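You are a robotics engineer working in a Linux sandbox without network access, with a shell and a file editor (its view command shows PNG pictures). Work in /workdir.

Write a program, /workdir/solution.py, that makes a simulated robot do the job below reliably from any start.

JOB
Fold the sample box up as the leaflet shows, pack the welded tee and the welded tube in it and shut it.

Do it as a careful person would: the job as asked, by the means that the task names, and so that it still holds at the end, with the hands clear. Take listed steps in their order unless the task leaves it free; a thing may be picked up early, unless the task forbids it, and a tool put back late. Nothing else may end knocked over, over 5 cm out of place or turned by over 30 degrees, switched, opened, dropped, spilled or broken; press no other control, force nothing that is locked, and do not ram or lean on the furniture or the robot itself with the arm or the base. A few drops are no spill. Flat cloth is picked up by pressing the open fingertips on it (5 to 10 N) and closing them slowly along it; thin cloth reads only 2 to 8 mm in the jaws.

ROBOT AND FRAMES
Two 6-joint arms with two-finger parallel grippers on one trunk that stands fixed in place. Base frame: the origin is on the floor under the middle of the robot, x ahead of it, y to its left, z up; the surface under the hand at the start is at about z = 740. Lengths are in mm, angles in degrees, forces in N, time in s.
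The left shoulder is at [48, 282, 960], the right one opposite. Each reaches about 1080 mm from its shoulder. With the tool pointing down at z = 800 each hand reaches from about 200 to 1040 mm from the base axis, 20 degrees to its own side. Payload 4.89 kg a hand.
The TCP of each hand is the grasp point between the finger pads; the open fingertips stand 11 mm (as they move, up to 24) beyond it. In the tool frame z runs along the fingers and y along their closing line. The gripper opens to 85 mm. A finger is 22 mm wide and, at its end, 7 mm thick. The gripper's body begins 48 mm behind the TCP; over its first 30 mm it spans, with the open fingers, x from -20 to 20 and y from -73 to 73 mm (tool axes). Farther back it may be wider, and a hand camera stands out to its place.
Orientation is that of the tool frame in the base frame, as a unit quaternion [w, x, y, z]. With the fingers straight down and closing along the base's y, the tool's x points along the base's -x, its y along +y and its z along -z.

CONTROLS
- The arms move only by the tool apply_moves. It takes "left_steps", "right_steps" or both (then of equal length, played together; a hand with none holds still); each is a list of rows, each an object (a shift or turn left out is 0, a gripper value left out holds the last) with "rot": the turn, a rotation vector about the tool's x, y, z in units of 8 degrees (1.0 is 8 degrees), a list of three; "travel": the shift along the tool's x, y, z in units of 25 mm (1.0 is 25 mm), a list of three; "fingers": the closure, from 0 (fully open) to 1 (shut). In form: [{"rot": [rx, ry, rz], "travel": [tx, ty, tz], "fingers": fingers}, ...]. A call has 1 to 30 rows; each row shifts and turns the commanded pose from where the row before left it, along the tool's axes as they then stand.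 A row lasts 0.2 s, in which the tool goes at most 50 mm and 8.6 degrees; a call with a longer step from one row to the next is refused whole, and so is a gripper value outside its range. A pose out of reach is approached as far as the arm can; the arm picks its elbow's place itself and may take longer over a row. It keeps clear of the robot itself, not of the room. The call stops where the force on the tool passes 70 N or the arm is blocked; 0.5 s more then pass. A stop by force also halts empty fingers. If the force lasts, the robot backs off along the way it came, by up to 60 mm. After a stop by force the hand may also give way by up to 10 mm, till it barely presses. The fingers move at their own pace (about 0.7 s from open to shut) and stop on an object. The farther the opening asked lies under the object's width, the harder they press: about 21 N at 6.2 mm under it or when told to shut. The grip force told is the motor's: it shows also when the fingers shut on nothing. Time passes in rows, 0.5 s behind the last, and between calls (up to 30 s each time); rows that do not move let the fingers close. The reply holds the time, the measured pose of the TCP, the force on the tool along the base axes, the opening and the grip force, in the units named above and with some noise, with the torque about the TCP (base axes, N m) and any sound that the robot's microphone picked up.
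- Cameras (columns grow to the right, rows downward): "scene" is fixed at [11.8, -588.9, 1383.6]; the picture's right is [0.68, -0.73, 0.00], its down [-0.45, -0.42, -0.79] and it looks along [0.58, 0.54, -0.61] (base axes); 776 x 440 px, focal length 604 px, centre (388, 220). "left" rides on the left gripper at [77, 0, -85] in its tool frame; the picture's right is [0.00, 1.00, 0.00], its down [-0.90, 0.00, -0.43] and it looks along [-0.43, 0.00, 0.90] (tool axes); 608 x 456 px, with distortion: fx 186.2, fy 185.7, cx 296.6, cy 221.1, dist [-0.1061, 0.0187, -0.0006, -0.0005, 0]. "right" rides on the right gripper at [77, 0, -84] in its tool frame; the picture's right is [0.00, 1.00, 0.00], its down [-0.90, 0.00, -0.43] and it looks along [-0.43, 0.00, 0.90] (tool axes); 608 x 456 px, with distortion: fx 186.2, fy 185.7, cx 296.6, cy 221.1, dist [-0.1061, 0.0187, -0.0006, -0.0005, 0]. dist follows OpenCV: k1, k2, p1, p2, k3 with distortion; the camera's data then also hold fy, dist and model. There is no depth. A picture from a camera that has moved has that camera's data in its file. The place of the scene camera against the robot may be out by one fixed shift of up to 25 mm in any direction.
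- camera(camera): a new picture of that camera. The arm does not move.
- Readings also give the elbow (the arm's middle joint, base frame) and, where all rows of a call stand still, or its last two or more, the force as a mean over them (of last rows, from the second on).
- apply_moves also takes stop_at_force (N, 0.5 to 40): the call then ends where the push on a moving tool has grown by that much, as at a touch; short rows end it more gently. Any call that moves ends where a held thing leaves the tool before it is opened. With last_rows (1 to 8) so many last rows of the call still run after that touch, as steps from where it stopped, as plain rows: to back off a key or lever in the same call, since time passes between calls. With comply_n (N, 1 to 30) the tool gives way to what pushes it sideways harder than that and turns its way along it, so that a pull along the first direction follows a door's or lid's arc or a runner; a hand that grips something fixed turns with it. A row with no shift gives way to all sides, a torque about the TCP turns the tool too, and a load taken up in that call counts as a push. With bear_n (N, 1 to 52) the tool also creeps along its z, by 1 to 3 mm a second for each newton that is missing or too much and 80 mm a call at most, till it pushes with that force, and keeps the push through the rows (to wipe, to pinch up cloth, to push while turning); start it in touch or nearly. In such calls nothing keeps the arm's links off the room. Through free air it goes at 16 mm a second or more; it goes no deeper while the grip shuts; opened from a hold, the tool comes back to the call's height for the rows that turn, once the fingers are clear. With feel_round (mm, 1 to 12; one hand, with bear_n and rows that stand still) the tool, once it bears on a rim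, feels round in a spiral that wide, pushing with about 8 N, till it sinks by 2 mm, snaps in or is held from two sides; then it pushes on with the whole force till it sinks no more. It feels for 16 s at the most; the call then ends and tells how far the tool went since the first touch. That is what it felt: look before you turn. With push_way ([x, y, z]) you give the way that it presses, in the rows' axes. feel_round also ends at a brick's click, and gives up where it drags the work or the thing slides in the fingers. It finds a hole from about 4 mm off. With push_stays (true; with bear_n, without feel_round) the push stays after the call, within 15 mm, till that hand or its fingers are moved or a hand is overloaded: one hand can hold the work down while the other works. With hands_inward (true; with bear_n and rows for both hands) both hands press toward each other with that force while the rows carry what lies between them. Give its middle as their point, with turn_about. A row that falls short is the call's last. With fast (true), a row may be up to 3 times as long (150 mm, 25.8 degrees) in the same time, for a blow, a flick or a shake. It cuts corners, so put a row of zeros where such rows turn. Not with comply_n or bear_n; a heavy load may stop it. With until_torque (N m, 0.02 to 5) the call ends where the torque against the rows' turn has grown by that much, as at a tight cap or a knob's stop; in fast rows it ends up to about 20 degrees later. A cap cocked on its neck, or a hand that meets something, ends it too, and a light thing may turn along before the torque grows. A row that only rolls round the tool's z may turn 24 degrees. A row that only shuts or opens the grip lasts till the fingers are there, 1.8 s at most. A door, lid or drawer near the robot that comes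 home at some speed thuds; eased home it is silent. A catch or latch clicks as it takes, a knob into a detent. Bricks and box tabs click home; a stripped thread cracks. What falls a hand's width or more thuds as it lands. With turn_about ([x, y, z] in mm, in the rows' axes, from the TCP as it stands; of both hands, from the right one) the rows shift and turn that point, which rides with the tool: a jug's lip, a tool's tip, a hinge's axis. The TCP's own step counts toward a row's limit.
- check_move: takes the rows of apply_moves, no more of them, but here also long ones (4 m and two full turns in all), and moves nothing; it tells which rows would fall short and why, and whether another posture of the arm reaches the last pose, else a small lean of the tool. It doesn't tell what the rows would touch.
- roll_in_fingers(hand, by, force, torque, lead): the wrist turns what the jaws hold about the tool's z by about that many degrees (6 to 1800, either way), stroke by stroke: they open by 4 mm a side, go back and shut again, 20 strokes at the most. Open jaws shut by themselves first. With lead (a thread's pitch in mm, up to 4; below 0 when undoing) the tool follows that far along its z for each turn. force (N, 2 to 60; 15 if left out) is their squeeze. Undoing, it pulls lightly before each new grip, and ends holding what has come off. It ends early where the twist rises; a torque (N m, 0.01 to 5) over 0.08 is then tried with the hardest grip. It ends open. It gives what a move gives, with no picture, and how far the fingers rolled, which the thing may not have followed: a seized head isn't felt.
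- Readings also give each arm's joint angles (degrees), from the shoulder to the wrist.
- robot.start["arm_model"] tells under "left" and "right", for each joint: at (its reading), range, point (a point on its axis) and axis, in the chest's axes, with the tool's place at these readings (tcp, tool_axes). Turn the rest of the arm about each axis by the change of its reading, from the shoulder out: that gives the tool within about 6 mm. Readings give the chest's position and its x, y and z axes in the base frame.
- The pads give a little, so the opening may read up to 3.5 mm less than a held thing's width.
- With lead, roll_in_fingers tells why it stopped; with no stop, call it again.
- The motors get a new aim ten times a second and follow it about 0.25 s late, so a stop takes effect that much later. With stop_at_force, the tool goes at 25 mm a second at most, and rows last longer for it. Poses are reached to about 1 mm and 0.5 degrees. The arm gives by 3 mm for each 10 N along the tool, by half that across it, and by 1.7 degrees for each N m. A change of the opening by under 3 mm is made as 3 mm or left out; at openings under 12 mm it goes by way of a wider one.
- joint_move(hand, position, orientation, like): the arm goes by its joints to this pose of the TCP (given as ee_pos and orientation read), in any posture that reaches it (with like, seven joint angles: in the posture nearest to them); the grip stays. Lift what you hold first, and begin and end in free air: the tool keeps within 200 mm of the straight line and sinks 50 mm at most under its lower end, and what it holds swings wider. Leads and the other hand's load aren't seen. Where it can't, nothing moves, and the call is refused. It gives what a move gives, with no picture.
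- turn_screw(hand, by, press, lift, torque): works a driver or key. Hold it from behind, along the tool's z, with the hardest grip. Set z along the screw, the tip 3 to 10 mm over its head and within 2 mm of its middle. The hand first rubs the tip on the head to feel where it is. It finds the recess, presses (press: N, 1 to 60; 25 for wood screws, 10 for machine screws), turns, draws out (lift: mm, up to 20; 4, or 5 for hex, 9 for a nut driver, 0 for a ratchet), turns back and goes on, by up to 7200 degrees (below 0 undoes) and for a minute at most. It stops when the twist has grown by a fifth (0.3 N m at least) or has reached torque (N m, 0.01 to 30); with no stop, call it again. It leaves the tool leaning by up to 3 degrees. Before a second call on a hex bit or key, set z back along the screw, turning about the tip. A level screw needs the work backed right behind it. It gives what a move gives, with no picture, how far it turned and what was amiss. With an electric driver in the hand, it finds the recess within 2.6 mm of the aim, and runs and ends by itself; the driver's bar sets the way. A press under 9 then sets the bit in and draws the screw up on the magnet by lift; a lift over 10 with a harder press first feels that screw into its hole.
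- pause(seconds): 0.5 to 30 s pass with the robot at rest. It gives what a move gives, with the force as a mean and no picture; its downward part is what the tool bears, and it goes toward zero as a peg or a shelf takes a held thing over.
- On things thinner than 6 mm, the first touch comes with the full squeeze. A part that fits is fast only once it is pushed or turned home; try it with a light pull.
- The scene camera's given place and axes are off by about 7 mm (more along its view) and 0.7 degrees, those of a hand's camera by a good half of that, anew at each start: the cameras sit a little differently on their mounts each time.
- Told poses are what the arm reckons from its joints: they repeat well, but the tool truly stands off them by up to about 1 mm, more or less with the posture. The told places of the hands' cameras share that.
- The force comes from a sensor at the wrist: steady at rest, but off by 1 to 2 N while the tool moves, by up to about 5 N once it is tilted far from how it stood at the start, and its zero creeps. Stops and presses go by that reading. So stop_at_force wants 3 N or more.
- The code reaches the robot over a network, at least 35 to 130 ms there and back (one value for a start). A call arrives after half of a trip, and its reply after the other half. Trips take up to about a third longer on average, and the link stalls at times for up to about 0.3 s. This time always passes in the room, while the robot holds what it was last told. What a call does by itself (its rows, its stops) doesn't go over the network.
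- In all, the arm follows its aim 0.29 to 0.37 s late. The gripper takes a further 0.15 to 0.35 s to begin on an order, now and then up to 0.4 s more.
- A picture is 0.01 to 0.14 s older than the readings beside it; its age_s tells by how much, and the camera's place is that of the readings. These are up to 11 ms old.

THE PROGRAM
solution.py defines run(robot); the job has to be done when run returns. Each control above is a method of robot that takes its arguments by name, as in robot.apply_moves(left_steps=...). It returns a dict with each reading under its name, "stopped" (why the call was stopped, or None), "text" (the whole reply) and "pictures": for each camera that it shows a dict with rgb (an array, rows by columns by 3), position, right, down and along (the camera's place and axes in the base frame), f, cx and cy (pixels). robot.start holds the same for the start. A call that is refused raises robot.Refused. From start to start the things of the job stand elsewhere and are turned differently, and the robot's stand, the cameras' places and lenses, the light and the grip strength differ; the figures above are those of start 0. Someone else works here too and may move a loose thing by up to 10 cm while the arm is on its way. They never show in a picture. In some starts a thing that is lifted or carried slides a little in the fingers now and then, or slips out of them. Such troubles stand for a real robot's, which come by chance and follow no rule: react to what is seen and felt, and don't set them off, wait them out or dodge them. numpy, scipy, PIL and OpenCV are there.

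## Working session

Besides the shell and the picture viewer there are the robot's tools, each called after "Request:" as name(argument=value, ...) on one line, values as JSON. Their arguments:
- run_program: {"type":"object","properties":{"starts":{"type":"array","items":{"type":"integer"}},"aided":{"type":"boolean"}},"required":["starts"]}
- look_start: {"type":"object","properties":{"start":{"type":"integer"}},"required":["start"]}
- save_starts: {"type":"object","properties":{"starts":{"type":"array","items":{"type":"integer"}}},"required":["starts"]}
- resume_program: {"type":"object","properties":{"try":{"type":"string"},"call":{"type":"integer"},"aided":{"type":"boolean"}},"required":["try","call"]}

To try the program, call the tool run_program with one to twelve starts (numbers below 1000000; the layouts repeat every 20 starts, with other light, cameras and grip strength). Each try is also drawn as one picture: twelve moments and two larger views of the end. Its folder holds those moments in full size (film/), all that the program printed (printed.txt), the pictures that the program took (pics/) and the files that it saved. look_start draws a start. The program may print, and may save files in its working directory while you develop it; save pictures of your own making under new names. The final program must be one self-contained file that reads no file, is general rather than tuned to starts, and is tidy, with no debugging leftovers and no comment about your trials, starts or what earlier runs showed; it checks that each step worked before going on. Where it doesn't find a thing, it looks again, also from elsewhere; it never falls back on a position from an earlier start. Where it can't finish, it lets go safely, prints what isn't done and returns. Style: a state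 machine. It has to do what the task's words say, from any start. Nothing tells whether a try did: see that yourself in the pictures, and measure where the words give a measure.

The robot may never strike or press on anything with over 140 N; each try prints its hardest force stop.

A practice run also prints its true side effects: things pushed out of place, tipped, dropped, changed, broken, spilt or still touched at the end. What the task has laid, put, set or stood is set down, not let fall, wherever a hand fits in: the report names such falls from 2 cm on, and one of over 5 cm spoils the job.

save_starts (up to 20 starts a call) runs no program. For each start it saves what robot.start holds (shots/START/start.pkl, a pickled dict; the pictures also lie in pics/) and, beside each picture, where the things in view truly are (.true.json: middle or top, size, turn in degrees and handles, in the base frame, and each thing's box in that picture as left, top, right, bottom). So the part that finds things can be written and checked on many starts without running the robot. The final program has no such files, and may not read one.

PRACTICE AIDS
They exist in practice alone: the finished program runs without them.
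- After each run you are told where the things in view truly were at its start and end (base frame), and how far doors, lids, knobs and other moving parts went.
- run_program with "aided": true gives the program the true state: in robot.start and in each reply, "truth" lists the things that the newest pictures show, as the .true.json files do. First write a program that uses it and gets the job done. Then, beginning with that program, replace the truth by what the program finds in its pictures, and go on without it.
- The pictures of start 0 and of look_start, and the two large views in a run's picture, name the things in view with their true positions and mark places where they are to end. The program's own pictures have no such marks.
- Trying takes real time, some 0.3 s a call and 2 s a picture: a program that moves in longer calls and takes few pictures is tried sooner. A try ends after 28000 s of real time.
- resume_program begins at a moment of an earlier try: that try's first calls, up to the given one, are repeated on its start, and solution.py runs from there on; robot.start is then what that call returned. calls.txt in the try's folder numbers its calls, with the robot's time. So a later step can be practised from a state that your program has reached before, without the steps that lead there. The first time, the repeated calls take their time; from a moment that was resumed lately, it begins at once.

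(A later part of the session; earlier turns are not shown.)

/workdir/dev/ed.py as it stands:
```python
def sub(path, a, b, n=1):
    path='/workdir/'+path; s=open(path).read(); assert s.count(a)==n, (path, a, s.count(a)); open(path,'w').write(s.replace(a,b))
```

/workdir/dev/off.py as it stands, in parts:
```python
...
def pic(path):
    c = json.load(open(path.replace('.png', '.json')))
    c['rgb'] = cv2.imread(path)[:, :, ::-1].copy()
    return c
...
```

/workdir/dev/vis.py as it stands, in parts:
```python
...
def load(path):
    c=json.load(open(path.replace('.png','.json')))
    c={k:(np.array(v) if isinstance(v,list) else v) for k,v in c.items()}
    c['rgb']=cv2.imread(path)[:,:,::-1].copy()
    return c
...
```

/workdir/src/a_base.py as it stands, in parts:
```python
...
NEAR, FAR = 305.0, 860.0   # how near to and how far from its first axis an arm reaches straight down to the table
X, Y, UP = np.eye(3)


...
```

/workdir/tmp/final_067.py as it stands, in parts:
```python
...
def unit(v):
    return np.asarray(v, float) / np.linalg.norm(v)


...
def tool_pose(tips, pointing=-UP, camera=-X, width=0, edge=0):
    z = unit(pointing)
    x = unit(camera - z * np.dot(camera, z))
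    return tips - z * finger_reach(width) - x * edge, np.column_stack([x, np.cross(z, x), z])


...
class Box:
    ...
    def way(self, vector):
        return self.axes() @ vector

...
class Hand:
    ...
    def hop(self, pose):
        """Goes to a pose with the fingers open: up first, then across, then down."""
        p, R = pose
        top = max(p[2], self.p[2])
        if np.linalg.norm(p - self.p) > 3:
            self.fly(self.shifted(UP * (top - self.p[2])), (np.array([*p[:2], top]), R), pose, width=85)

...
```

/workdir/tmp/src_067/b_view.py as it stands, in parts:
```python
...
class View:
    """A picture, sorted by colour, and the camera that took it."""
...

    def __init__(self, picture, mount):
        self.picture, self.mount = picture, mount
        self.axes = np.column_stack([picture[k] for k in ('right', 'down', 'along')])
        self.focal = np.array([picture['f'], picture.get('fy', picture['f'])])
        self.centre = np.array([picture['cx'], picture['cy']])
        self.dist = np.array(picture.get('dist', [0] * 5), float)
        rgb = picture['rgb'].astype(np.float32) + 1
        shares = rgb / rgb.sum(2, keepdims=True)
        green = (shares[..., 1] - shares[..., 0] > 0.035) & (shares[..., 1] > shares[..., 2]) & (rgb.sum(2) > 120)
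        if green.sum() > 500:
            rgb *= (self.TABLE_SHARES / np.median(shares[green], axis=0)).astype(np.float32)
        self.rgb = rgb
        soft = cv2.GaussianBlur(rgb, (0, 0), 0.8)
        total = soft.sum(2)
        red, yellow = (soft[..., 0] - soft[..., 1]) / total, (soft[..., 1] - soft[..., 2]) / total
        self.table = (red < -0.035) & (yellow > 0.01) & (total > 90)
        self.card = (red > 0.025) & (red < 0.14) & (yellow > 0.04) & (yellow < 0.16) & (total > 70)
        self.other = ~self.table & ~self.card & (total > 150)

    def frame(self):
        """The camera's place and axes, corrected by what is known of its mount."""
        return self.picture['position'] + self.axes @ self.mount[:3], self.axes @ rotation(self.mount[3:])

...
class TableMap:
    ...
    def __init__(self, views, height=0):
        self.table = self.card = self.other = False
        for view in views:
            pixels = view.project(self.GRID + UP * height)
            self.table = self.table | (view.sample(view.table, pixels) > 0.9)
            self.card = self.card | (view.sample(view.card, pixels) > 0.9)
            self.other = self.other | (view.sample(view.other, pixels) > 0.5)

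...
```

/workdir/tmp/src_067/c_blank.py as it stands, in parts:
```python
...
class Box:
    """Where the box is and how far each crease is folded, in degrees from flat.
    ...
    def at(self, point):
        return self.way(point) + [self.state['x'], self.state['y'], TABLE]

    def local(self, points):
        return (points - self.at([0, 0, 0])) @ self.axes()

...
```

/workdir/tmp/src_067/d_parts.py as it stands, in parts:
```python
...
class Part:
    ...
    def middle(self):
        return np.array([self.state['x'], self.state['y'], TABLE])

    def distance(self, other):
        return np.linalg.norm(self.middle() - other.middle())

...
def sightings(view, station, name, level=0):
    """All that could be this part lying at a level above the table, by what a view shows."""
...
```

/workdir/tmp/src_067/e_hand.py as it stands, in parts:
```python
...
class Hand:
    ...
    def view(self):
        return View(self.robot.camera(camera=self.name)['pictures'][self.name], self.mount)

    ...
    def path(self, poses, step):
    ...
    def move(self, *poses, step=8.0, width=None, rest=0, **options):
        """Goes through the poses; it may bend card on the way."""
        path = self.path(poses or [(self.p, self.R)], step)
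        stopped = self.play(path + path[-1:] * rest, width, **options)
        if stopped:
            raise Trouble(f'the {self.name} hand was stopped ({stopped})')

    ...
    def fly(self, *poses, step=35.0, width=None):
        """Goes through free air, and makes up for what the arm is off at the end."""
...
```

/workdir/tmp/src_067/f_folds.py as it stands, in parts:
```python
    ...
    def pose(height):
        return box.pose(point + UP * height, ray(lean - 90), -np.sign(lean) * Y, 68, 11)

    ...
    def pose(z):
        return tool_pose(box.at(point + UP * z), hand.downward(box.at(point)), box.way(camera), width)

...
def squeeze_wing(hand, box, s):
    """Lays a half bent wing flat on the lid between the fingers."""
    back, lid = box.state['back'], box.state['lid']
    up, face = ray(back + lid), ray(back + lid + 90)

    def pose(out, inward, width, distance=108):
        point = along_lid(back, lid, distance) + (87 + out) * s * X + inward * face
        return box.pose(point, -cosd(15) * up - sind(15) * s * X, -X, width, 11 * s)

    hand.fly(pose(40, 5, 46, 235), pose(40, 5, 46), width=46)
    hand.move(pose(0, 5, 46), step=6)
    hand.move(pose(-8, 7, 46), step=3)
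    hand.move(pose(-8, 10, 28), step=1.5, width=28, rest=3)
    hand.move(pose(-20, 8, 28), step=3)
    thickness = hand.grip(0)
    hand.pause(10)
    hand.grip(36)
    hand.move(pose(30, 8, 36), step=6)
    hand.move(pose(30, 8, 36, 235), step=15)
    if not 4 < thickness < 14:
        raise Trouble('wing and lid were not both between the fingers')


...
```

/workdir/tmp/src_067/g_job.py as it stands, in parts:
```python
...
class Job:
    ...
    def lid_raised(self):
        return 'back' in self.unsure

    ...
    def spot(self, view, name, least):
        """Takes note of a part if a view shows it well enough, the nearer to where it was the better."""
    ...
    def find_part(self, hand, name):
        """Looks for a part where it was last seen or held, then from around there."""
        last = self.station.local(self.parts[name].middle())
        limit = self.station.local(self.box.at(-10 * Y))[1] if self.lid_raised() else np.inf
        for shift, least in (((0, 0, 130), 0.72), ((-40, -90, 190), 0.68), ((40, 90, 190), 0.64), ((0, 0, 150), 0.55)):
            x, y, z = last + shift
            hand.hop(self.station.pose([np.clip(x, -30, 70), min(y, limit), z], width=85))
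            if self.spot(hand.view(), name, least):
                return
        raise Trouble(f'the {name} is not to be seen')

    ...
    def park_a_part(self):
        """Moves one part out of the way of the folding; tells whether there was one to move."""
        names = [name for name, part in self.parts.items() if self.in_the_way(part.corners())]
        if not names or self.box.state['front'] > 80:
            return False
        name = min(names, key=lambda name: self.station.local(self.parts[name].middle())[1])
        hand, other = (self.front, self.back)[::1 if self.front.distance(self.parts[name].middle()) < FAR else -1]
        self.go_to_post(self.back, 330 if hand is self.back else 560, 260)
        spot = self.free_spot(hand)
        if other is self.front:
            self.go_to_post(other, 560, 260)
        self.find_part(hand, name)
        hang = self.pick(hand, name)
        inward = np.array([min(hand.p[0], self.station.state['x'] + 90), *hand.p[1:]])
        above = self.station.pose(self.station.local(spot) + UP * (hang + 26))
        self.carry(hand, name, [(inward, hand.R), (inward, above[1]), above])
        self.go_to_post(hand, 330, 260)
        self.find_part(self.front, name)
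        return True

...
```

```bash
cd /workdir && cat > solution.py <<'E'
def run(robot):
    print([l for l in robot.start['text'].split('\n') if l.startswith(('left_ee', 'left_gr', 'stop', 'heard'))])
    for camera in ('left', 'scene'):
        r = robot.camera(camera=camera)
        for t in r['truth']:
            if 'lid' in t['name'] or 'back wall' in t['name']: print(t['name'], t['now'], t['centre'])
E
grep -E 'twist_wing|squeeze_wing' runs/051_start100/log.txt | head -16 | cut -c1-170
```

```text
#333 807s twist_wing.fly l tip -115 125 217 F -0 -1 -0 w70 oF -5 6 40 |  
#336 818s bend_wing.twist_wing l tip -79 94 144 F 3 -2 -2 w3 oF -4 5 40 | flap=1 wing-=104 
#338 824s bend_wing.twist_wing l tip -101 97 144 F 2 -2 -2 w3 oF -4 5 40 | flap=7 wing-=59 
#339 826s twist_wing.grip l tip -101 97 144 F 0 -1 -0 w22 oF -4 4 40 |  
#340 829s bend_wing.twist_wing l tip -101 105 274 F -0 -1 -1 w22 oF -4 4 40 |  
#341 832s squeeze_wing.fly l tip -138 116 142 F 1 1 0 w46 oF -5 4 40 |  
#342 834s bend_wing.squeeze_wing l tip -99 116 143 F -2 1 0 w46 oF -3 5 40 | wing-=88 
#343 835s bend_wing.squeeze_wing l tip -90 115 143 F -3 1 -1 w46 oF -3 4 40 | wing-=100 @475,-32,741/-1/0 
#344 837s bend_wing.squeeze_wing l tip -90 111 143 F -1 0 -0 w29 oF -3 4 40 | lid=40 wing-=104 
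#345 839s bend_wing.squeeze_wing l tip -84 113 143 F -3 1 0 w28 oF -3 4 40 | wing-=116 @476,-32,741/-1/0 ['stopped in row 4 (left hand): the held thing left the tool; the
#346 840s bend_wing.squeeze_wing l tip -78 113 143 F -4 1 -0 w28 oF -3 4 40 | wing-=126 
#347 843s squeeze_wing.grip l tip -77 113 144 F -1 2 2 w6 oF -3 4 40 | lid=41 wing-=172 
#349 856s squeeze_wing.grip l tip -76 113 145 F -1 1 0 w36 oF -3 3 40 | lid=37 wing-=125 
#350 858s bend_wing.squeeze_wing l tip -126 113 143 F 1 0 -0 w36 oF -3 3 39 | back=46 wing-=103 
#351 861s bend_wing.squeeze_wing l tip -126 121 269 F 0 1 -0 w36 oF -2 2 39 |  
#365 892s twist_wing.fly l tip 113 136 214 F -0 -1 -0 w70 oF -4 2 41 |  
```

Request:
resume_program(try="067_start401", call=312, aided=true)

```text
start 401: the program ran to its end; ended at 792 s after 2 calls; force stops 0; side effects: lab box is still touched; picture: runs/070_start401/film.png
truly, at the start (base frame, mm): sample box middle [491.0, 70.0, 741.0], turned 0.0 degrees; welded tee middle [471.0, -298.0, 750.0], turned 55.0 degrees; sample box inside top [491.0, 72.0, 743.0], turned 0.0 degrees; welded tube middle [393.0, 436.0, 750.0], turned -96.0 degrees; sample box inner wall middle [492.0, -91.0, 741.0], turned to 0.0 degrees (shut 90.0, open 0.0); sample box wall top middle [492.0, -64.0, 741.0], turned to -0.0 degrees (shut 90.0, open 0.0); sample box right front ear middle [608.0, -36.0, 741.0], turned to -0.0 degrees (shut 90.0, open 0.0); sample box front wall middle [492.0, -36.0, 741.0], turned to -0.0 degrees (shut 90.0, open 0.0); sample box right side middle [607.0, 71.0, 741.0], turned to 0.0 degrees (shut 90.0, open 0.0); sample box left front ear middle [376.0, -38.0, 741.0], turned to -0.0 degrees (shut 90.0, open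 0.0); leaflet middle [762.0, 90.0, 873.0], turned -91.0 degrees; sample box right lid wing middle [596.0, 281.0, 741.0], turned to 0.0 degrees (shut 90.0, open 0.0); sample box left side middle [375.0, 70.0, 741.0], turned to 0.0 degrees (shut 90.0, open 0.0); sample box lid flap middle [489.0, 374.0, 741.0], turned to 0.0 degrees (shut 90.0, open 0.0); sample box lid middle [490.0, 278.0, 741.0], turned to 0.0 degrees (shut 90.0, open 0.0); sample box right back ear middle [606.0, 177.0, 741.0], turned to 0.0 degrees (shut 90.0, open 0.0)
truly, at the end (base frame, mm): sample box middle [474.0, 1.0, 741.0], turned -1.0 degrees; welded tee middle [375.0, -260.0, 750.0], turned 0.0 degrees; sample box inside top [474.0, 3.0, 743.0], turned -1.0 degrees; welded tube middle [561.0, -259.0, 750.0], turned 0.0 degrees; sample box inner wall middle [473.0, -73.0, 767.0], turned to 92.5 degrees (shut 90.0, open 0.0); sample box front wall middle [473.0, -81.0, 766.0], turned to 89.4 degrees (shut 90.0, open 0.0); sample box wall top middle [473.0, -77.0, 791.0], turned to 86.6 degrees (shut 90.0, open 0.0); sample box left lid wing middle [378.0, 112.0, 858.0], turned to 58.2 degrees (shut 90.0, open 0.0); sample box left side middle [382.0, 2.0, 766.0], turned to 89.7 degrees (shut 90.0, open 0.0); sample box right side middle [566.0, 0.0, 766.0], turned to 89.0 degrees (shut 90.0, open 0.0); sample box left back ear middle [410.0, 82.0, 766.0], turned to 86.4 degrees (shut 90.0, open 0.0); sample box back wall middle [475.0, 100.0, 759.0], turned to 46.0 degrees (shut 90.0, open 0.0); sample box right back ear middle [539.0, 81.0, 766.0], turned to 85.8 degrees (shut 90.0, open 0.0); sample box lid flap middle [475.0, 137.0, 949.0], turned to 5.7 degrees (shut 90.0, open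 0.0); sample box lid middle [475.0, 127.0, 853.0], turned to 36.8 degrees (shut 90.0, open 0.0); sample box right lid wing middle [581.0, 126.0, 856.0], turned to 0.0 degrees (shut 90.0, open 0.0)
truly, parts that move: sample box inner wall turns from 90 (shut) to 0 (open) degrees: 0 at the start, -5.1 to 109.6 on the way, 92.5 at the end; sample box wall top turns from 90 (shut) to 0 (open) degrees: -0 at the start, -0 to 98.4 on the way, 86.6 at the end; sample box right front ear turns from 90 (shut) to 0 (open) degrees: -0 at the start, -68.5 to 157.2 on the way, 89.6 at the end; sample box front wall turns from 90 (shut) to 0 (open) degrees: -0 at the start, -0.2 to 90.5 on the way, 89.4 at the end; sample box right side turns from 90 (shut) to 0 (open) degrees: 0 at the start, 0 to 157.7 on the way, 89 at the end; sample box left front ear turns from 90 (shut) to 0 (open) degrees: -0 at the start, -68.2 to 157.6 on the way, 89.6 at the end; sample box right lid wing turns from 90 (shut) to 0 (open) degrees: 0 at the start, 0 to 0 on the way, 0 at the end; sample box left side turns from 90 (shut) to 0 (open) degrees: 0 at the start, 0 to 157.6 on the way, 89.7 at the end
['left_ee_pos: [330.6, 123.1, 904.3]', 'left_gripper_width: 46.1', 'left_grasp_force: 0.1']
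sample box left lid wing 58.2 [378.0, 112.0, 858.0]
sample box back wall 46.0 [475.0, 100.0, 759.0]
sample box lid flap 5.7 [475.0, 137.0, 949.0]
sample box left lid wing 58.2 [378.0, 112.0, 858.0]
sample box back wall 46.0 [475.0, 100.0, 759.0]
sample box lid flap 5.7 [475.0, 137.0, 949.0]
```

```bash
cd /workdir && cp tmp/final_067.py solution.py && md5sum solution.py; for d in runs/04[6-9]_* runs/05[0-1]_*; do grep -A4 -E 'twist_wing.grip l tip.* w2[0-9]|twist_wing.grip r tip.* w2[0-9]' $d/log.txt 2>/dev/null | grep -oE 'wing[+-]=[0-9]+' | tr '\n' ' '; echo; done | grep . | head -30
```

```text
e4f1e0d6c5ef540aedaac751138616bd  solution.py
wing-=58 wing+=39 wing-=108 
wing-=58 wing+=58 wing+=58 wing-=108 
wing-=58 wing-=64 wing+=59 wing+=61 wing-=106 
wing-=61 wing+=40 wing+=58 wing+=41 wing+=39 
wing-=61 wing+=30 wing+=50 wing+=58 
wing-=59 wing+=59 wing+=53 
wing-=90 wing-=104 wing+=92 
wing-=90 wing-=102 wing+=92 wing+=105 
wing-=90 wing-=102 wing+=93 
wing-=58 wing-=90 wing-=102 wing+=58 wing+=92 wing+=105 
wing-=89 wing+=59 wing+=92 wing+=104 
wing-=89 wing-=102 wing+=58 wing+=91 wing+=102 
wing-=58 wing-=90 wing+=91 
wing-=89 wing-=102 wing+=58 wing+=92 wing+=104 
wing-=91 wing-=103 wing+=58 wing+=92 wing+=104 
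wing-=90 wing-=102 wing+=94 
wing-=89 wing-=101 wing+=58 wing+=94 
wing-=90 wing+=59 wing+=93 wing+=106 
wing-=89 wing-=102 wing+=58 wing+=90 wing+=103 
wing-=90 wing-=103 wing+=92 wing+=103 
wing-=88 wing-=94 wing-=91 wing-=103 wing+=94 
wing-=88 wing-=100 wing+=94 wing+=106 
wing-=91 wing-=103 wing+=58 wing+=93 
wing-=58 wing-=89 wing-=101 wing+=59 wing+=94 wing+=108 
wing-=88 wing-=99 wing+=92 
wing-=58 wing-=91 wing-=102 wing+=58 wing+=91 wing+=103 
```

```bash
cd /workdir && PYTHONPATH=dev python3 - <<'E'
from ed import sub
sub('src/f_folds.py', """    hand.fly(pose(40, 5, 46, 235), pose(40, 5, 46), width=46)
    hand.move(pose(0, 5, 46), step=6)
    hand.move(pose(-8, 7, 46), step=3)
""", """    hand.fly(pose(40, 2, 46, 235), pose(40, 2, 46), width=46)
    hand.move(pose(0, 2, 46), step=6)
    hand.move(pose(-8, 6, 46), step=3)
""")
sub('src/a_base.py', """X, Y, UP = np.eye(3)
""", """ACROSS = 370.0  # how far the front end's hand may go toward the lid's end without meeting the other hand
X, Y, UP = np.eye(3)
""")
sub('src/b_view.py', "    def __init__(self, picture, mount):", "    def __init__(self, picture, mount, greenness=0.035):")
sub('src/b_view.py', "self.table = (red < -0.035) &", "self.table = (red < -greenness) &")
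sub('src/b_view.py', '''    def frame(self):
''', '''    def in_glare(self):
        """The same view with paler green counted as table, as it looks round bright steel."""
        return View(self.picture, self.mount, 0.02)

    def frame(self):
''')
sub('src/g_job.py', """        limit = self.station.local(self.box.at(-10 * Y))[1] if self.lid_raised() else np.inf
""", """        limit = self.station.local(self.box.at(-10 * Y))[1] if self.lid_raised() else ACROSS if hand is self.front else np.inf
""")
sub('src/g_job.py', """            if self.spot(hand.view(), name, least):
                return
""", """            view = hand.view()
            if self.spot(view, name, least) or self.spot(view.in_glare(), name, 0.8):
                return
""")
sub('src/g_job.py', """        hand, other = (self.front, self.back)[::1 if self.front.distance(self.parts[name].middle()) < FAR else -1]
""", """        middle = self.parts[name].middle()
        within_reach = self.front.distance(middle) < FAR and self.station.local(middle)[1] < ACROSS
        hand, other = (self.front, self.back) if within_reach else (self.back, self.front)
""")
E
dev/b.sh; awk 'length > 130' solution.py; python3 - <<'E'
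import sys; sys.path.insert(0,'/workdir/dev')
from off import *
st=Box(417,-30,0,1)
for n in ('055_right','057_right','084_right','086_right'):
    v=View(pic('/workdir/runs/067_start413/pics/%s.png'%n),np.zeros(6))
    print(n,[(round(p.match,2),np.round(list(p.state.values()))) for p in sightings(v.in_glare(),st,'tube')])
# which layouts change hands
for s in range(20):
    T={}
    for f in glob.glob('/workdir/shots/%d/pics/*.true.json'%s):
        d=json.load(open(f)); d=d if isinstance(d,list) else d.get('things',d.get('truth'))
        for t in d: T[t['name']]=t
    b=T['sample box']; side=1 if abs(b['yaw'])<90 else -1
    y0=np.clip(b['centre'][1]*side,-30,0)
    for n in ('welded tee','welded tube'):
        if n in T:
            c=T[n]['centre']
            if c[1]*side>0: print(s,n[7:],c[:2],'y',c[1]*side-y0,'dF %.0f dB %.0f'%(np.hypot(c[0]-60,c[1]*side+420),np.hypot(c[0]-60,c[1]*side-420)))
E
```

```text
055_right [(np.float64(0.94), array([346., 310., 149.]))]
057_right [(np.float64(0.87), array([348., 314., 154.]))]
084_right [(np.float64(0.94), array([348., 310., 151.]))]
086_right [(np.float64(0.87), array([348., 315., 151.]))]
0 tube [487.0, 327.0] y 357.0 dF 860 dB 437
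1 tube [393.0, 436.0] y 436.0 dF 918 dB 333
2 tube [490.0, 498.0] y 498.0 dF 1014 dB 437
3 tube [574.0, 280.0] y 310.0 dF 868 dB 533
4 tube [712.0, 364.0] y 371.0 dF 1020 dB 654
5 tube [509.0, 312.0] y 342.0 dF 859 dB 462
6 tube [467.0, 309.0] y 339.0 dF 835 dB 422
7 tube [510.0, 354.0] y 384.0 dF 895 dB 455
8 tube [590.0, 336.0] y 366.0 dF 923 dB 537
9 tube [560.0, 356.0] y 386.0 dF 923 dB 504
10 tube [441.0, 414.0] y 444.0 dF 917 dB 381
11 tube [792.0, 351.0] y 351.0 dF 1063 dB 735
12 tube [486.0, 440.0] y 440.0 dF 960 dB 426
13 tube [345.0, 311.0] y 341.0 dF 785 dB 305
14 tee [597.0, -433.0] y 433.0 dF 1008 dB 537
15 tube [564.0, 232.0] y 262.0 dF 824 dB 538
16 tube [478.0, 397.0] y 397.0 dF 918 dB 419
17 tube [552.0, 345.0] y 375.0 dF 910 dB 498
18 tube [455.0, 382.0] y 382.0 dF 894 dB 397
19 tube [515.0, 446.0] y 446.0 dF 978 dB 456
```

```bash
cd /workdir && PYTHONPATH=dev python3 - <<'E'
from ed import sub
sub('src/g_job.py', """            hand.hop(self.station.pose([np.clip(x, -30, 70), min(y, limit), z], width=85))
            view = hand.view()
""", """            place = self.station.at([np.clip(x, -30, 70), min(y, limit), 0])
            place += unit(hand.foot - place) * max(hand.distance(place) - FAR, 0)
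            hand.hop(tool_pose(place + UP * z, camera=self.station.way(-X), width=85))
            view = hand.view()
""")
E
dev/b.sh; awk 'length > 130' solution.py; sed -n '/def find_part/,/is not to be seen/p' solution.py; rm -rf tmp/src_071; cp -r src tmp/src_071; md5sum solution.py
```

```text
    def find_part(self, hand, name):
        """Looks for a part where it was last seen or held, then from around there."""
        last = self.station.local(self.parts[name].middle())
        limit = self.station.local(self.box.at(-10 * Y))[1] if self.lid_raised() else ACROSS if hand is self.front else np.inf
        for shift, least in (((0, 0, 130), 0.72), ((-40, -90, 190), 0.68), ((40, 90, 190), 0.64), ((0, 0, 150), 0.55)):
            x, y, z = last + shift
            place = self.station.at([np.clip(x, -30, 70), min(y, limit), 0])
            place += unit(hand.foot - place) * max(hand.distance(place) - FAR, 0)
            hand.hop(tool_pose(place + UP * z, camera=self.station.way(-X), width=85))
            view = hand.view()
            if self.spot(view, name, least) or self.spot(view.in_glare(), name, 0.8):
                return
        raise Trouble(f'the {name} is not to be seen')
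dc6f2550ca73d7499f984c64583a188d  solution.py
```

Request:
run_program(starts=[413,500,502,503,504,506,509,510,517,518,519])

```text
start 413: the program ran to its end; ended at 1195 s after 495 calls; force stops 0; side effects: none; picture: runs/071_start413/film.png
truly, at the start (base frame, mm): sample box middle [442.0, -124.0, 741.0], turned 21.0 degrees; welded tee middle [348.0, -379.0, 750.0], turned 144.0 degrees; sample box inside top [441.0, -123.0, 743.0], turned 21.0 degrees; welded tube middle [345.0, 311.0, 750.0], turned -29.0 degrees; sample box right back ear middle [512.0, 16.0, 741.0], turned to 0.0 degrees (shut 90.0, open 0.0); sample box right lid wing middle [464.0, 110.0, 741.0], turned to 0.0 degrees (shut 90.0, open 0.0); sample box right side middle [550.0, -82.0, 741.0], turned to 0.0 degrees (shut 90.0, open 0.0); sample box lid middle [367.0, 69.0, 741.0], turned to 0.0 degrees (shut 90.0, open 0.0); sample box back wall middle [403.0, -25.0, 741.0], turned to -0.0 degrees (shut 90.0, open 0.0); leaflet middle [716.0, -146.0, 873.0], turned -87.0 degrees; sample box inner wall middle [501.0, -275.0, 741.0], turned to 0.0 degrees (shut 90.0, open 0.0); sample box lid flap middle [332.0, 159.0, 741.0], turned to 0.0 degrees (shut 90.0, open 0.0); sample box wall top middle [491.0, -249.0, 741.0], turned to -0.0 degrees (shut 90.0, open 0.0); sample box right front ear middle [589.0, -182.0, 741.0], turned to -0.0 degrees (shut 90.0, open 0.0); sample box front wall middle [481.0, -223.0, 741.0], turned to -0.0 degrees (shut 90.0, open 0.0); sample box left lid wing middle [267.0, 33.0, 741.0], turned to 0.0 degrees (shut 90.0, open 0.0)
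truly, at the end (base frame, mm): sample box inside top [423.0, -32.0, 743.0], turned -1.0 degrees; sample box wall top middle [422.0, -112.0, 791.0], turned to 90.4 degrees (shut 90.0, open 0.0); sample box front wall middle [422.0, -115.0, 766.0], turned to 89.4 degrees (shut 90.0, open 0.0); sample box inner wall middle [422.0, -108.0, 766.0], turned to 88.7 degrees (shut 90.0, open 0.0); sample box lid flap middle [422.0, -104.0, 766.0], turned to 85.6 degrees (shut 90.0, open 0.0); sample box lid middle [423.0, -26.0, 788.0], turned to 94.1 degrees (shut 90.0, open 0.0); sample box right side middle [515.0, -35.0, 766.0], turned to 89.5 degrees (shut 90.0, open 0.0); sample box left lid wing middle [340.0, -28.0, 770.0], turned to 102.6 degrees (shut 90.0, open 0.0); sample box left side middle [331.0, -32.0, 766.0], turned to 89.5 degrees (shut 90.0, open 0.0); leaflet middle [716.0, -146.0, 873.0], turned -87.0 degrees; sample box back wall middle [424.0, 49.0, 766.0], turned to 87.6 degrees (shut 90.0, open 0.0); yellow plug middle [443.0, 576.0, 748.0], turned -90.0 degrees
truly, parts that move: sample box right back ear turns from 90 (shut) to 0 (open) degrees: 0 at the start, -68.1 to 157.1 on the way, 89.4 at the end; sample box right lid wing turns from 90 (shut) to 0 (open) degrees: 0 at the start, -0.4 to 172 on the way, 102.6 at the end; sample box right side turns from 90 (shut) to 0 (open) degrees: 0 at the start, 0 to 157.5 on the way, 89.5 at the end; sample box lid turns from 90 (shut) to 0 (open) degrees: 0 at the start, -0.3 to 94.1 on the way, 94.1 at the end; sample box back wall turns from 90 (shut) to 0 (open) degrees: -0 at the start, -0 to 90.5 on the way, 87.6 at the end; sample box inner wall turns from 90 (shut) to 0 (open) degrees: 0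 at the start, -6.1 to 109.3 on the way, 88.7 at the end; sample box lid flap turns from 90 (shut) to 0 (open) degrees: 0 at the start, -4 to 100.1 on the way, 85.6 at the end; sample box wall top turns from 90 (shut) to 0 (open) degrees: -0 at the start, -0 to 98.4 on the way, 90.4 at the end
The box is folded, packed and shut.

start 500: the program ran to its end; ended at 1074 s after 445 calls; force stops 0; side effects: none; picture: runs/071_start500/film.png
truly, at the start (base frame, mm): sample box middle [448.0, -33.0, 741.0], turned -20.0 degrees; welded tee middle [546.0, -344.0, 750.0], turned -30.0 degrees; sample box inside top [449.0, -31.0, 743.0], turned -20.0 degrees; welded tube middle [487.0, 327.0, 750.0], turned -147.0 degrees; sample box right lid wing middle [618.0, 130.0, 741.0], turned to 0.0 degrees (shut 90.0, open 0.0); leaflet middle [754.0, -13.0, 873.0], turned -89.0 degrees; sample box lid middle [518.0, 162.0, 741.0], turned to 0.0 degrees (shut 90.0, open 0.0); sample box lid flap middle [550.0, 253.0, 741.0], turned to 0.0 degrees (shut 90.0, open 0.0); sample box right back ear middle [593.0, 28.0, 741.0], turned to 0.0 degrees (shut 90.0, open 0.0); sample box back wall middle [484.0, 67.0, 741.0], turned to -0.0 degrees (shut 90.0, open 0.0); sample box left lid wing middle [419.0, 201.0, 741.0], turned to 0.0 degrees (shut 90.0, open 0.0); sample box right front ear middle [521.0, -173.0, 741.0], turned to -0.0 degrees (shut 90.0, open 0.0); sample box right side middle [557.0, -72.0, 741.0], turned to 0.0 degrees (shut 90.0, open 0.0); sample box left back ear middle [374.0, 106.0, 741.0], turned to 0.0 degrees (shut 90.0, open 0.0); sample box inner wall middle [394.0, -185.0, 741.0], turned to 0.0 degrees (shut 90.0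, open 0.0); sample box wall top middle [403.0, -159.0, 741.0], turned to -0.0 degrees (shut 90.0, open 0.0)
truly, at the end (base frame, mm): sample box inside top [478.0, -32.0, 743.0], turned 0.0 degrees; sample box wall top middle [478.0, -112.0, 791.0], turned to 86.2 degrees (shut 90.0, open 0.0); sample box front wall middle [478.0, -115.0, 766.0], turned to 89.4 degrees (shut 90.0, open 0.0); sample box inner wall middle [478.0, -108.0, 767.0], turned to 93.0 degrees (shut 90.0, open 0.0); sample box lid flap middle [478.0, -104.0, 767.0], turned to 85.9 degrees (shut 90.0, open 0.0); sample box lid middle [478.0, -26.0, 789.0], turned to 93.8 degrees (shut 90.0, open 0.0); sample box right side middle [570.0, -34.0, 766.0], turned to 89.7 degrees (shut 90.0, open 0.0); sample box left lid wing middle [395.0, -28.0, 770.0], turned to 102.6 degrees (shut 90.0, open 0.0); sample box left side middle [386.0, -33.0, 766.0], turned to 89.5 degrees (shut 90.0, open 0.0); sample box back wall middle [479.0, 49.0, 766.0], turned to 87.6 degrees (shut 90.0, open 0.0); leaflet middle [754.0, -13.0, 873.0], turned -89.0 degrees; yellow plug middle [493.0, 627.0, 748.0], turned -90.0 degrees
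truly, parts that move: sample box right lid wing turns from 90 (shut) to 0 (open) degrees: 0 at the start, -0.2 to 172 on the way, 102.7 at the end; sample box lid turns from 90 (shut) to 0 (open) degrees: 0 at the start, -0.3 to 93.8 on the way, 93.8 at the end; sample box lid flap turns from 90 (shut) to 0 (open) degrees: 0 at the start, -3.1 to 98 on the way, 85.9 at the end; sample box right back ear turns from 90 (shut) to 0 (open) degrees: 0 at the start, -67.9 to 159.8 on the way, 89.4 at the end; sample box back wall turns from 90 (shut) to 0 (open) degrees: -0 at the start, -0 to 90.5 on the way, 87.6 at the end; sample box left lid wing turns from 90 (shut) to 0 (open) degrees: 0 at the start, -0.1 to 172 on the way, 102.6 at the end; sample box right front ear turns from 90 (shut) to 0 (open) degrees: -0 at the start, -67.9 to 156.4 on the way, 89.6 at the end; sample box right side turns from 90 (shut) to 0 (open) degrees: 0 at the start, 0 to 157.5 on the way, 89.7 at the end
The box is folded, packed and shut.

start 502: the program ran to its end; ended at 1049 s after 419 calls; force stops 0; side effects: none; picture: runs/071_start502/film.png
truly, at the start (base frame, mm): sample box middle [408.0, 65.0, 741.0], turned 5.0 degrees; welded tee middle [607.0, -299.0, 750.0], turned -19.0 degrees; sample box inside top [408.0, 67.0, 743.0], turned 5.0 degrees; welded tube middle [490.0, 498.0, 750.0], turned 15.0 degrees; sample box right lid wing middle [495.0, 284.0, 741.0], turned to 0.0 degrees (shut 90.0, open 0.0); sample box right front ear middle [533.0, -32.0, 741.0], turned to -0.0 degrees (shut 90.0, open 0.0); sample box inner wall middle [422.0, -96.0, 741.0], turned to 0.0 degrees (shut 90.0, open 0.0); leaflet middle [720.0, 46.0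, 873.0], turned -92.0 degrees; sample box wall top middle [420.0, -69.0, 741.0], turned to -0.0 degrees (shut 90.0, open 0.0); sample box front wall middle [417.0, -41.0, 741.0], turned to -0.0 degrees (shut 90.0, open 0.0); sample box right back ear middle [514.0, 180.0, 741.0], turned to 0.0 degrees (shut 90.0, open 0.0); sample box lid flap middle [381.0, 368.0, 741.0], turned to 0.0 degrees (shut 90.0, open 0.0); sample box lid middle [390.0, 271.0, 741.0], turned to 0.0 degrees (shut 90.0, open 0.0); sample box right side middle [524.0, 75.0, 741.0], turned to 0.0 degrees (shut 90.0, open 0.0); sample box back wall middle [399.0, 171.0, 741.0], turned to -0.0 degrees (shut 90.0, open 0.0); sample box left front ear middle [302.0, -52.0, 741.0], turned to -0.0 degrees (shut 90.0, open 0.0)
truly, at the end (base frame, mm): sample box middle [426.0, 20.0, 741.0], turned 1.0 degrees; sample box inside top [425.0, 22.0, 743.0], turned 1.0 degrees; sample box wall top middle [427.0, -58.0, 791.0], turned to 87.5 degrees (shut 90.0, open 0.0); sample box front wall middle [427.0, -62.0, 766.0], turned to 89.4 degrees (shut 90.0, open 0.0); sample box inner wall middle [427.0, -54.0, 767.0], turned to 91.7 degrees (shut 90.0, open 0.0); sample box lid flap middle [427.0, -50.0, 766.0], turned to 85.8 degrees (shut 90.0, open 0.0); sample box lid middle [425.0, 27.0, 789.0], turned to 93.9 degrees (shut 90.0, open 0.0); sample box right side middle [517.0, 22.0, 766.0], turned to 89.5 degrees (shut 90.0, open 0.0); sample box left lid wing middle [342.0, 23.0, 770.0], turned to 102.5 degrees (shut 90.0, open 0.0); sample box left side middle [334.0, 18.0, 766.0], turned to 89.5 degrees (shut 90.0, open 0.0); sample box back wall middle [424.0, 103.0, 766.0], turned to 87.6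 degrees (shut 90.0, open 0.0); sample box left back ear middle [360.0, 97.0, 766.0], turned to 89.5 degrees (shut 90.0, open 0.0); leaflet middle [720.0, 46.0, 873.0], turned -92.0 degrees; yellow plug middle [443.0, 676.0, 748.0], turned -90.0 degrees
truly, parts that move: sample box right lid wing turns from 90 (shut) to 0 (open) degrees: 0 at the start, 0 to 172 on the way, 102.7 at the end; sample box right front ear turns from 90 (shut) to 0 (open) degrees: -0 at the start, -70.8 to 156.7 on the way, 89.6 at the end; sample box inner wall turns from 90 (shut) to 0 (open) degrees: 0 at the start, -5.9 to 110.2 on the way, 91.7 at the end; sample box wall top turns from 90 (shut) to 0 (open) degrees: -0 at the start, -0 to 98.1 on the way, 87.5 at the end; sample box front wall turns from 90 (shut) to 0 (open) degrees: -0 at the start, -0.2 to 90.5 on the way, 89.4 at the end; sample box right back ear turns from 90 (shut) to 0 (open) degrees: 0 at the start, -70.8 to 157.5 on the way, 89.5 at the end; sample box lid flap turns from 90 (shut) to 0 (open) degrees: 0 at the start, -5.6 to 98.4 on the way, 85.8 at the end; sample box lid turns from 90 (shut) to 0 (open) degrees: 0 at the start, -0.3 to 93.9 on the way, 93.9 at the end
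The box is folded, packed and shut.

start 503: the program ran to its end; ended at 1111 s after 463 calls; force stops 0; side effects: none; picture: runs/071_start503/film.png
truly, at the start (base frame, mm): sample box middle [468.0, -41.0, 741.0], turned 17.0 degrees; welded tee middle [327.0, -296.0, 750.0], turned 152.0 degrees; sample box inside top [468.0, -40.0, 743.0], turned 17.0 degrees; welded tube middle [574.0, 280.0, 750.0], turned 84.0 degrees; leaflet middle [727.0, 2.0, 873.0], turned -89.0 degrees; sample box right lid wing middle [509.0, 191.0, 741.0], turned to 0.0 degrees (shut 90.0, open 0.0); sample box right back ear middle [549.0, 93.0, 742.0], turned to 0.0 degrees (shut 90.0, open 0.0); sample box right side middle [580.0, -8.0, 741.0], turned to 0.0 degrees (shut 90.0, open 0.0); sample box lid middle [408.0, 157.0, 741.0], turned to 0.0 degrees (shut 90.0, open 0.0); sample box back wall middle [438.0, 60.0, 741.0], turned to -0.0 degrees (shut 90.0, open 0.0); sample box lid flap middle [381.0, 249.0, 742.0], turned to 0.0 degrees (shut 90.0, open 0.0); sample box inner wall middle [515.0, -196.0, 741.0], turned to -0.0 degrees (shut 90.0, open 0.0); sample box wall top middle [507.0, -170.0, 741.0], turned to -0.0 degrees (shut 90.0, open 0.0); sample box right front ear middle [610.0, -111.0, 741.0], turned to -0.0 degrees (shut 90.0, open 0.0); sample box front wall middle [499.0, -143.0, 741.0], turned to -0.0 degrees (shut 90.0, open 0.0); sample box left lid wing middle [306.0, 130.0, 741.0], turned to 0.0 degrees (shut 90.0, open 0.0)
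truly, at the end (base frame, mm): sample box middle [424.0, -37.0, 741.0], turned 2.0 degrees; sample box inside top [424.0, -36.0, 743.0], turned 2.0 degrees; sample box wall top middle [427.0, -116.0, 791.0], turned to 86.9 degrees (shut 90.0, open 0.0); sample box front wall middle [427.0, -119.0, 766.0], turned to 89.4 degrees (shut 90.0, open 0.0); sample box inner wall middle [427.0, -112.0, 767.0], turned to 92.3 degrees (shut 90.0, open 0.0); sample box lid flap middle [426.0, -108.0, 767.0], turned to 85.9 degrees (shut 90.0, open 0.0); sample box lid middle [424.0, -30.0, 789.0], turned to 93.8 degrees (shut 90.0, open 0.0); sample box right side middle [516.0, -34.0, 766.0], turned to 89.5 degrees (shut 90.0, open 0.0); sample box left lid wing middle [341.0, -36.0, 770.0], turned to 101.3 degrees (shut 90.0, open 0.0); sample box left side middle [332.0, -40.0, 766.0], turned to 89.5 degrees (shut 90.0, open 0.0); sample box back wall middle [421.0, 45.0, 766.0], turned to 87.6 degrees (shut 90.0, open 0.0); leaflet middle [727.0, 2.0, 873.0], turned -89.0 degrees; yellow plug middle [443.0, 626.0, 748.0], turned -90.0 degrees
truly, parts that move: sample box right lid wing turns from 90 (shut) to 0 (open) degrees: 0 at the start, 0 to 172 on the way, 102.6 at the end; sample box right back ear turns from 90 (shut) to 0 (open) degrees: 0 at the start, -66.9 to 157 on the way, 89.4 at the end; sample box right side turns from 90 (shut) to 0 (open) degrees: 0 at the start, 0 to 157.2 on the way, 89.5 at the end; sample box lid turns from 90 (shut) to 0 (open) degrees: 0 at the start, -0.3 to 93.8 on the way, 93.8 at the end; sample box back wall turns from 90 (shut) to 0 (open) degrees: -0 at the start, -0 to 89.4 on the way, 87.6 at the end; sample box lid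 flap turns from 90 (shut) to 0 (open) degrees: 0 at the start, -5.3 to 99.7 on the way, 85.9 at the end; sample box inner wall turns from 90 (shut) to 0 (open) degrees: -0 at the start, -2.8 to 108.5 on the way, 92.3 at the end; sample box wall top turns from 90 (shut) to 0 (open) degrees: -0 at the start, -0 to 97.4 on the way, 86.9 at the end
The box is folded, packed and shut.

start 504: the program ran to its end; ended at 1706 s after 668 calls; force stops 0; side effects: none; picture: runs/071_start504/film.png
truly, at the start (base frame, mm): sample box middle [600.0, -7.0, 741.0], turned 16.0 degrees; welded tee middle [682.0, -359.0, 750.0], turned 163.0 degrees; sample box inside top [600.0, -5.0, 743.0], turned 16.0 degrees; welded tube middle [711.0, 364.0, 750.0], turned -1.0 degrees; sample box lid flap middle [516.0, 285.0, 741.0], turned to 0.0 degrees (shut 90.0, open 0.0); sample box right lid wing middle [644.0, 225.0, 741.0], turned to 0.0 degrees (shut 90.0, open 0.0); sample box lid middle [543.0, 193.0, 741.0], turned to 0.0 degrees (shut 90.0, open 0.0); sample box inner wall middle [645.0, -162.0, 741.0], turned to 0.0 degrees (shut 90.0, open 0.0); sample box wall top middle [637.0, -135.0, 741.0], turned to -0.0 degrees (shut 90.0, open 0.0); sample box left lid wing middle [440.0, 166.0, 741.0], turned to 0.0 degrees (shut 90.0, open 0.0); sample box front wall middle [630.0, -109.0, 741.0], turned to -0.0 degrees (shut 90.0, open 0.0); sample box right back ear middle [682.0, 127.0, 741.0], turned to 0.0 degrees (shut 90.0, open 0.0); sample box back wall middle [571.0, 96.0, 741.0], turned to -0.0 degrees (shut 90.0, open 0.0); sample box left front ear middle [518.0, -142.0, 741.0], turned to -0.0 degrees (shut 90.0, open 0.0); sample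 box right front ear middle [741.0, -78.0, 741.0], turned to -0.0 degrees (shut 90.0, open 0.0); sample box left back ear middle [460.0, 63.0, 741.0], turned to 0.0 degrees (shut 90.0, open 0.0)
truly, at the end (base frame, mm): sample box middle [573.0, 28.0, 741.0], turned 2.0 degrees; welded tee middle [682.0, -359.0, 750.0], turned 163.0 degrees; sample box inside top [573.0, 30.0, 743.0], turned 2.0 degrees; welded tube middle [473.0, -293.0, 750.0], turned 0.0 degrees; sample box lid flap middle [563.0, 332.0, 742.0], turned to 0.0 degrees (shut 90.0, open 0.0); sample box lid middle [566.0, 235.0, 741.0], turned to -0.0 degrees (shut 90.0, open 0.0); sample box right lid wing middle [672.0, 242.0, 742.0], turned to 0.1 degrees (shut 90.0, open 0.0); sample box left lid wing middle [460.0, 235.0, 742.0], turned to 0.1 degrees (shut 90.0, open 0.0); sample box wall top middle [577.0, -85.0, 783.0], turned to 33.0 degrees (shut 90.0, open 0.0); sample box right back ear middle [634.0, 112.0, 765.0], turned to 81.8 degrees (shut 90.0, open 0.0); sample box inner wall middle [576.0, -63.0, 796.0], turned to 73.1 degrees (shut 90.0, open 0.0); sample box back wall middle [570.0, 134.0, 741.0], turned to 0.0 degrees (shut 90.0, open 0.0); sample box left back ear middle [507.0, 108.0, 765.0], turned to 81.7 degrees (shut 90.0, open 0.0); sample box front wall middle [576.0, -69.0, 761.0], turned to 50.5 degrees (shut 90.0, open 0.0); sample box right front ear middle [637.0, -49.0, 765.0], turned to 88.6 degrees (shut 90.0, open 0.0); sample box left front ear middle [514.0, -53.0, 765.0], turned to 88.6 degrees (shut 90.0, open 0.0)
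truly, parts that move: sample box lid flap turns from 90 (shut) to 0 (open) degrees: 0 at the start, 0 to 0.2 on the way, 0 at the end; sample box right lid wing turns from 90 (shut) to 0 (open) degrees: 0 at the start, 0 to 0.2 on the way, 0.1 at the end; sample box lid turns from 90 (shut) to 0 (open) degrees: 0 at the start, -0.4 to 0 on the way, -0 at the end; sample box inner wall turns from 90 (shut) to 0 (open) degrees: 0 at the start, -0.1 to 121.9 on the way, 73.1 at the end; sample box wall top turns from 90 (shut) to 0 (open) degrees: -0 at the start, -0 to 64.1 on the way, 33 at the end; sample box left lid wing turns from 90 (shut) to 0 (open) degrees: 0 at the start, 0 to 0.3 on the way, 0.1 at the end; sample box front wall turns from 90 (shut) to 0 (open) degrees: -0 at the start, -0.3 to 90.7 on the way, 50.5 at the end; sample box right back ear turns from 90 (shut) to 0 (open) degrees: 0 at the start, -68.1 to 157.3 on the way, 81.8 at the end
Could not roll the inner wall over and lock it: the tabs did not both click into their slots.
Could not roll the inner wall over and lock it: the tabs did not both click into their slots.
Could not roll the inner wall over and lock it: the tabs did not both click into their slots.
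Could not roll the inner wall over and lock it: the tabs did not both click into their slots.
Could not roll the inner wall over and lock it: the tabs did not both click into their slots.
Could not roll the inner wall over and lock it: the tabs did not both click into their slots.
Could not roll the inner wall over and lock it: the tabs did not both click into their slots.
Could not roll the inner wall over and lock it: the tabs did not both click into their slots.
Not done: roll the inner wall over and lock it; stand the back wall and the lid up; bend the lid's wings in; bend the lid's flap in; pack the tee and the tube; shut the lid.

start 506: the program ran to its end; ended at 1112 s after 437 calls; force stops 0; side effects: none; picture: runs/071_start506/film.png
truly, at the start (base frame, mm): sample box middle [478.0, -121.0, 741.0], turned 3.0 degrees; welded tee middle [617.0, -493.0, 750.0], turned -148.0 degrees; sample box inside top [478.0, -120.0, 743.0], turned 3.0 degrees; welded tube middle [467.0, 309.0, 750.0], turned 88.0 degrees; sample box right lid wing middle [572.0, 94.0, 741.0], turned to 0.0 degrees (shut 90.0, open 0.0); sample box right front ear middle [599.0, -223.0, 741.0], turned to -0.0 degrees (shut 90.0, open 0.0); sample box inner wall middle [486.0, -283.0, 741.0], turned to 0.0 degrees (shut 90.0, open 0.0); sample box lid middle [467.0, 86.0, 741.0], turned to 0.0 degrees (shut 90.0, open 0.0); sample box wall top middle [485.0, -255.0, 741.0], turned to -0.0 degrees (shut 90.0, open 0.0); sample box lid flap middle [462.0, 182.0, 741.0], turned to 0.0 degrees (shut 90.0, open 0.0); sample box right back ear middle [588.0, -10.0, 741.0], turned to 0.0 degrees (shut 90.0, open 0.0); sample box front wall middle [483.0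, -228.0, 741.0], turned to -0.0 degrees (shut 90.0, open 0.0); leaflet middle [759.0, -122.0, 873.0], turned -90.0 degrees; sample box back wall middle [472.0, -15.0, 741.0], turned to -0.0 degrees (shut 90.0, open 0.0); sample box right side middle [594.0, -115.0, 741.0], turned to 0.0 degrees (shut 90.0, open 0.0); sample box left lid wing middle [361.0, 83.0, 741.0], turned to 0.0 degrees (shut 90.0, open 0.0)
truly, at the end (base frame, mm): sample box inside top [473.0, -32.0, 743.0], turned -2.0 degrees; sample box wall top middle [471.0, -112.0, 791.0], turned to 88.6 degrees (shut 90.0, open 0.0); sample box front wall middle [471.0, -115.0, 766.0], turned to 89.4 degrees (shut 90.0, open 0.0); sample box inner wall middle [471.0, -108.0, 767.0], turned to 90.6 degrees (shut 90.0, open 0.0); sample box lid flap middle [471.0, -103.0, 767.0], turned to 85.9 degrees (shut 90.0, open 0.0); sample box lid middle [473.0, -26.0, 789.0], turned to 93.8 degrees (shut 90.0, open 0.0); sample box right side middle [565.0, -36.0, 766.0], turned to 89.5 degrees (shut 90.0, open 0.0); sample box left lid wing middle [390.0, -26.0, 770.0], turned to 102.6 degrees (shut 90.0, open 0.0); sample box left side middle [381.0, -30.0, 766.0], turned to 89.5 degrees (shut 90.0, open 0.0); leaflet middle [759.0, -122.0, 873.0], turned -90.0 degrees; sample box back wall middle [476.0, 49.0, 766.0], turned to 87.6 degrees (shut 90.0, open 0.0); yellow plug middle [493.0, 527.0, 748.0], turned -90.0 degrees
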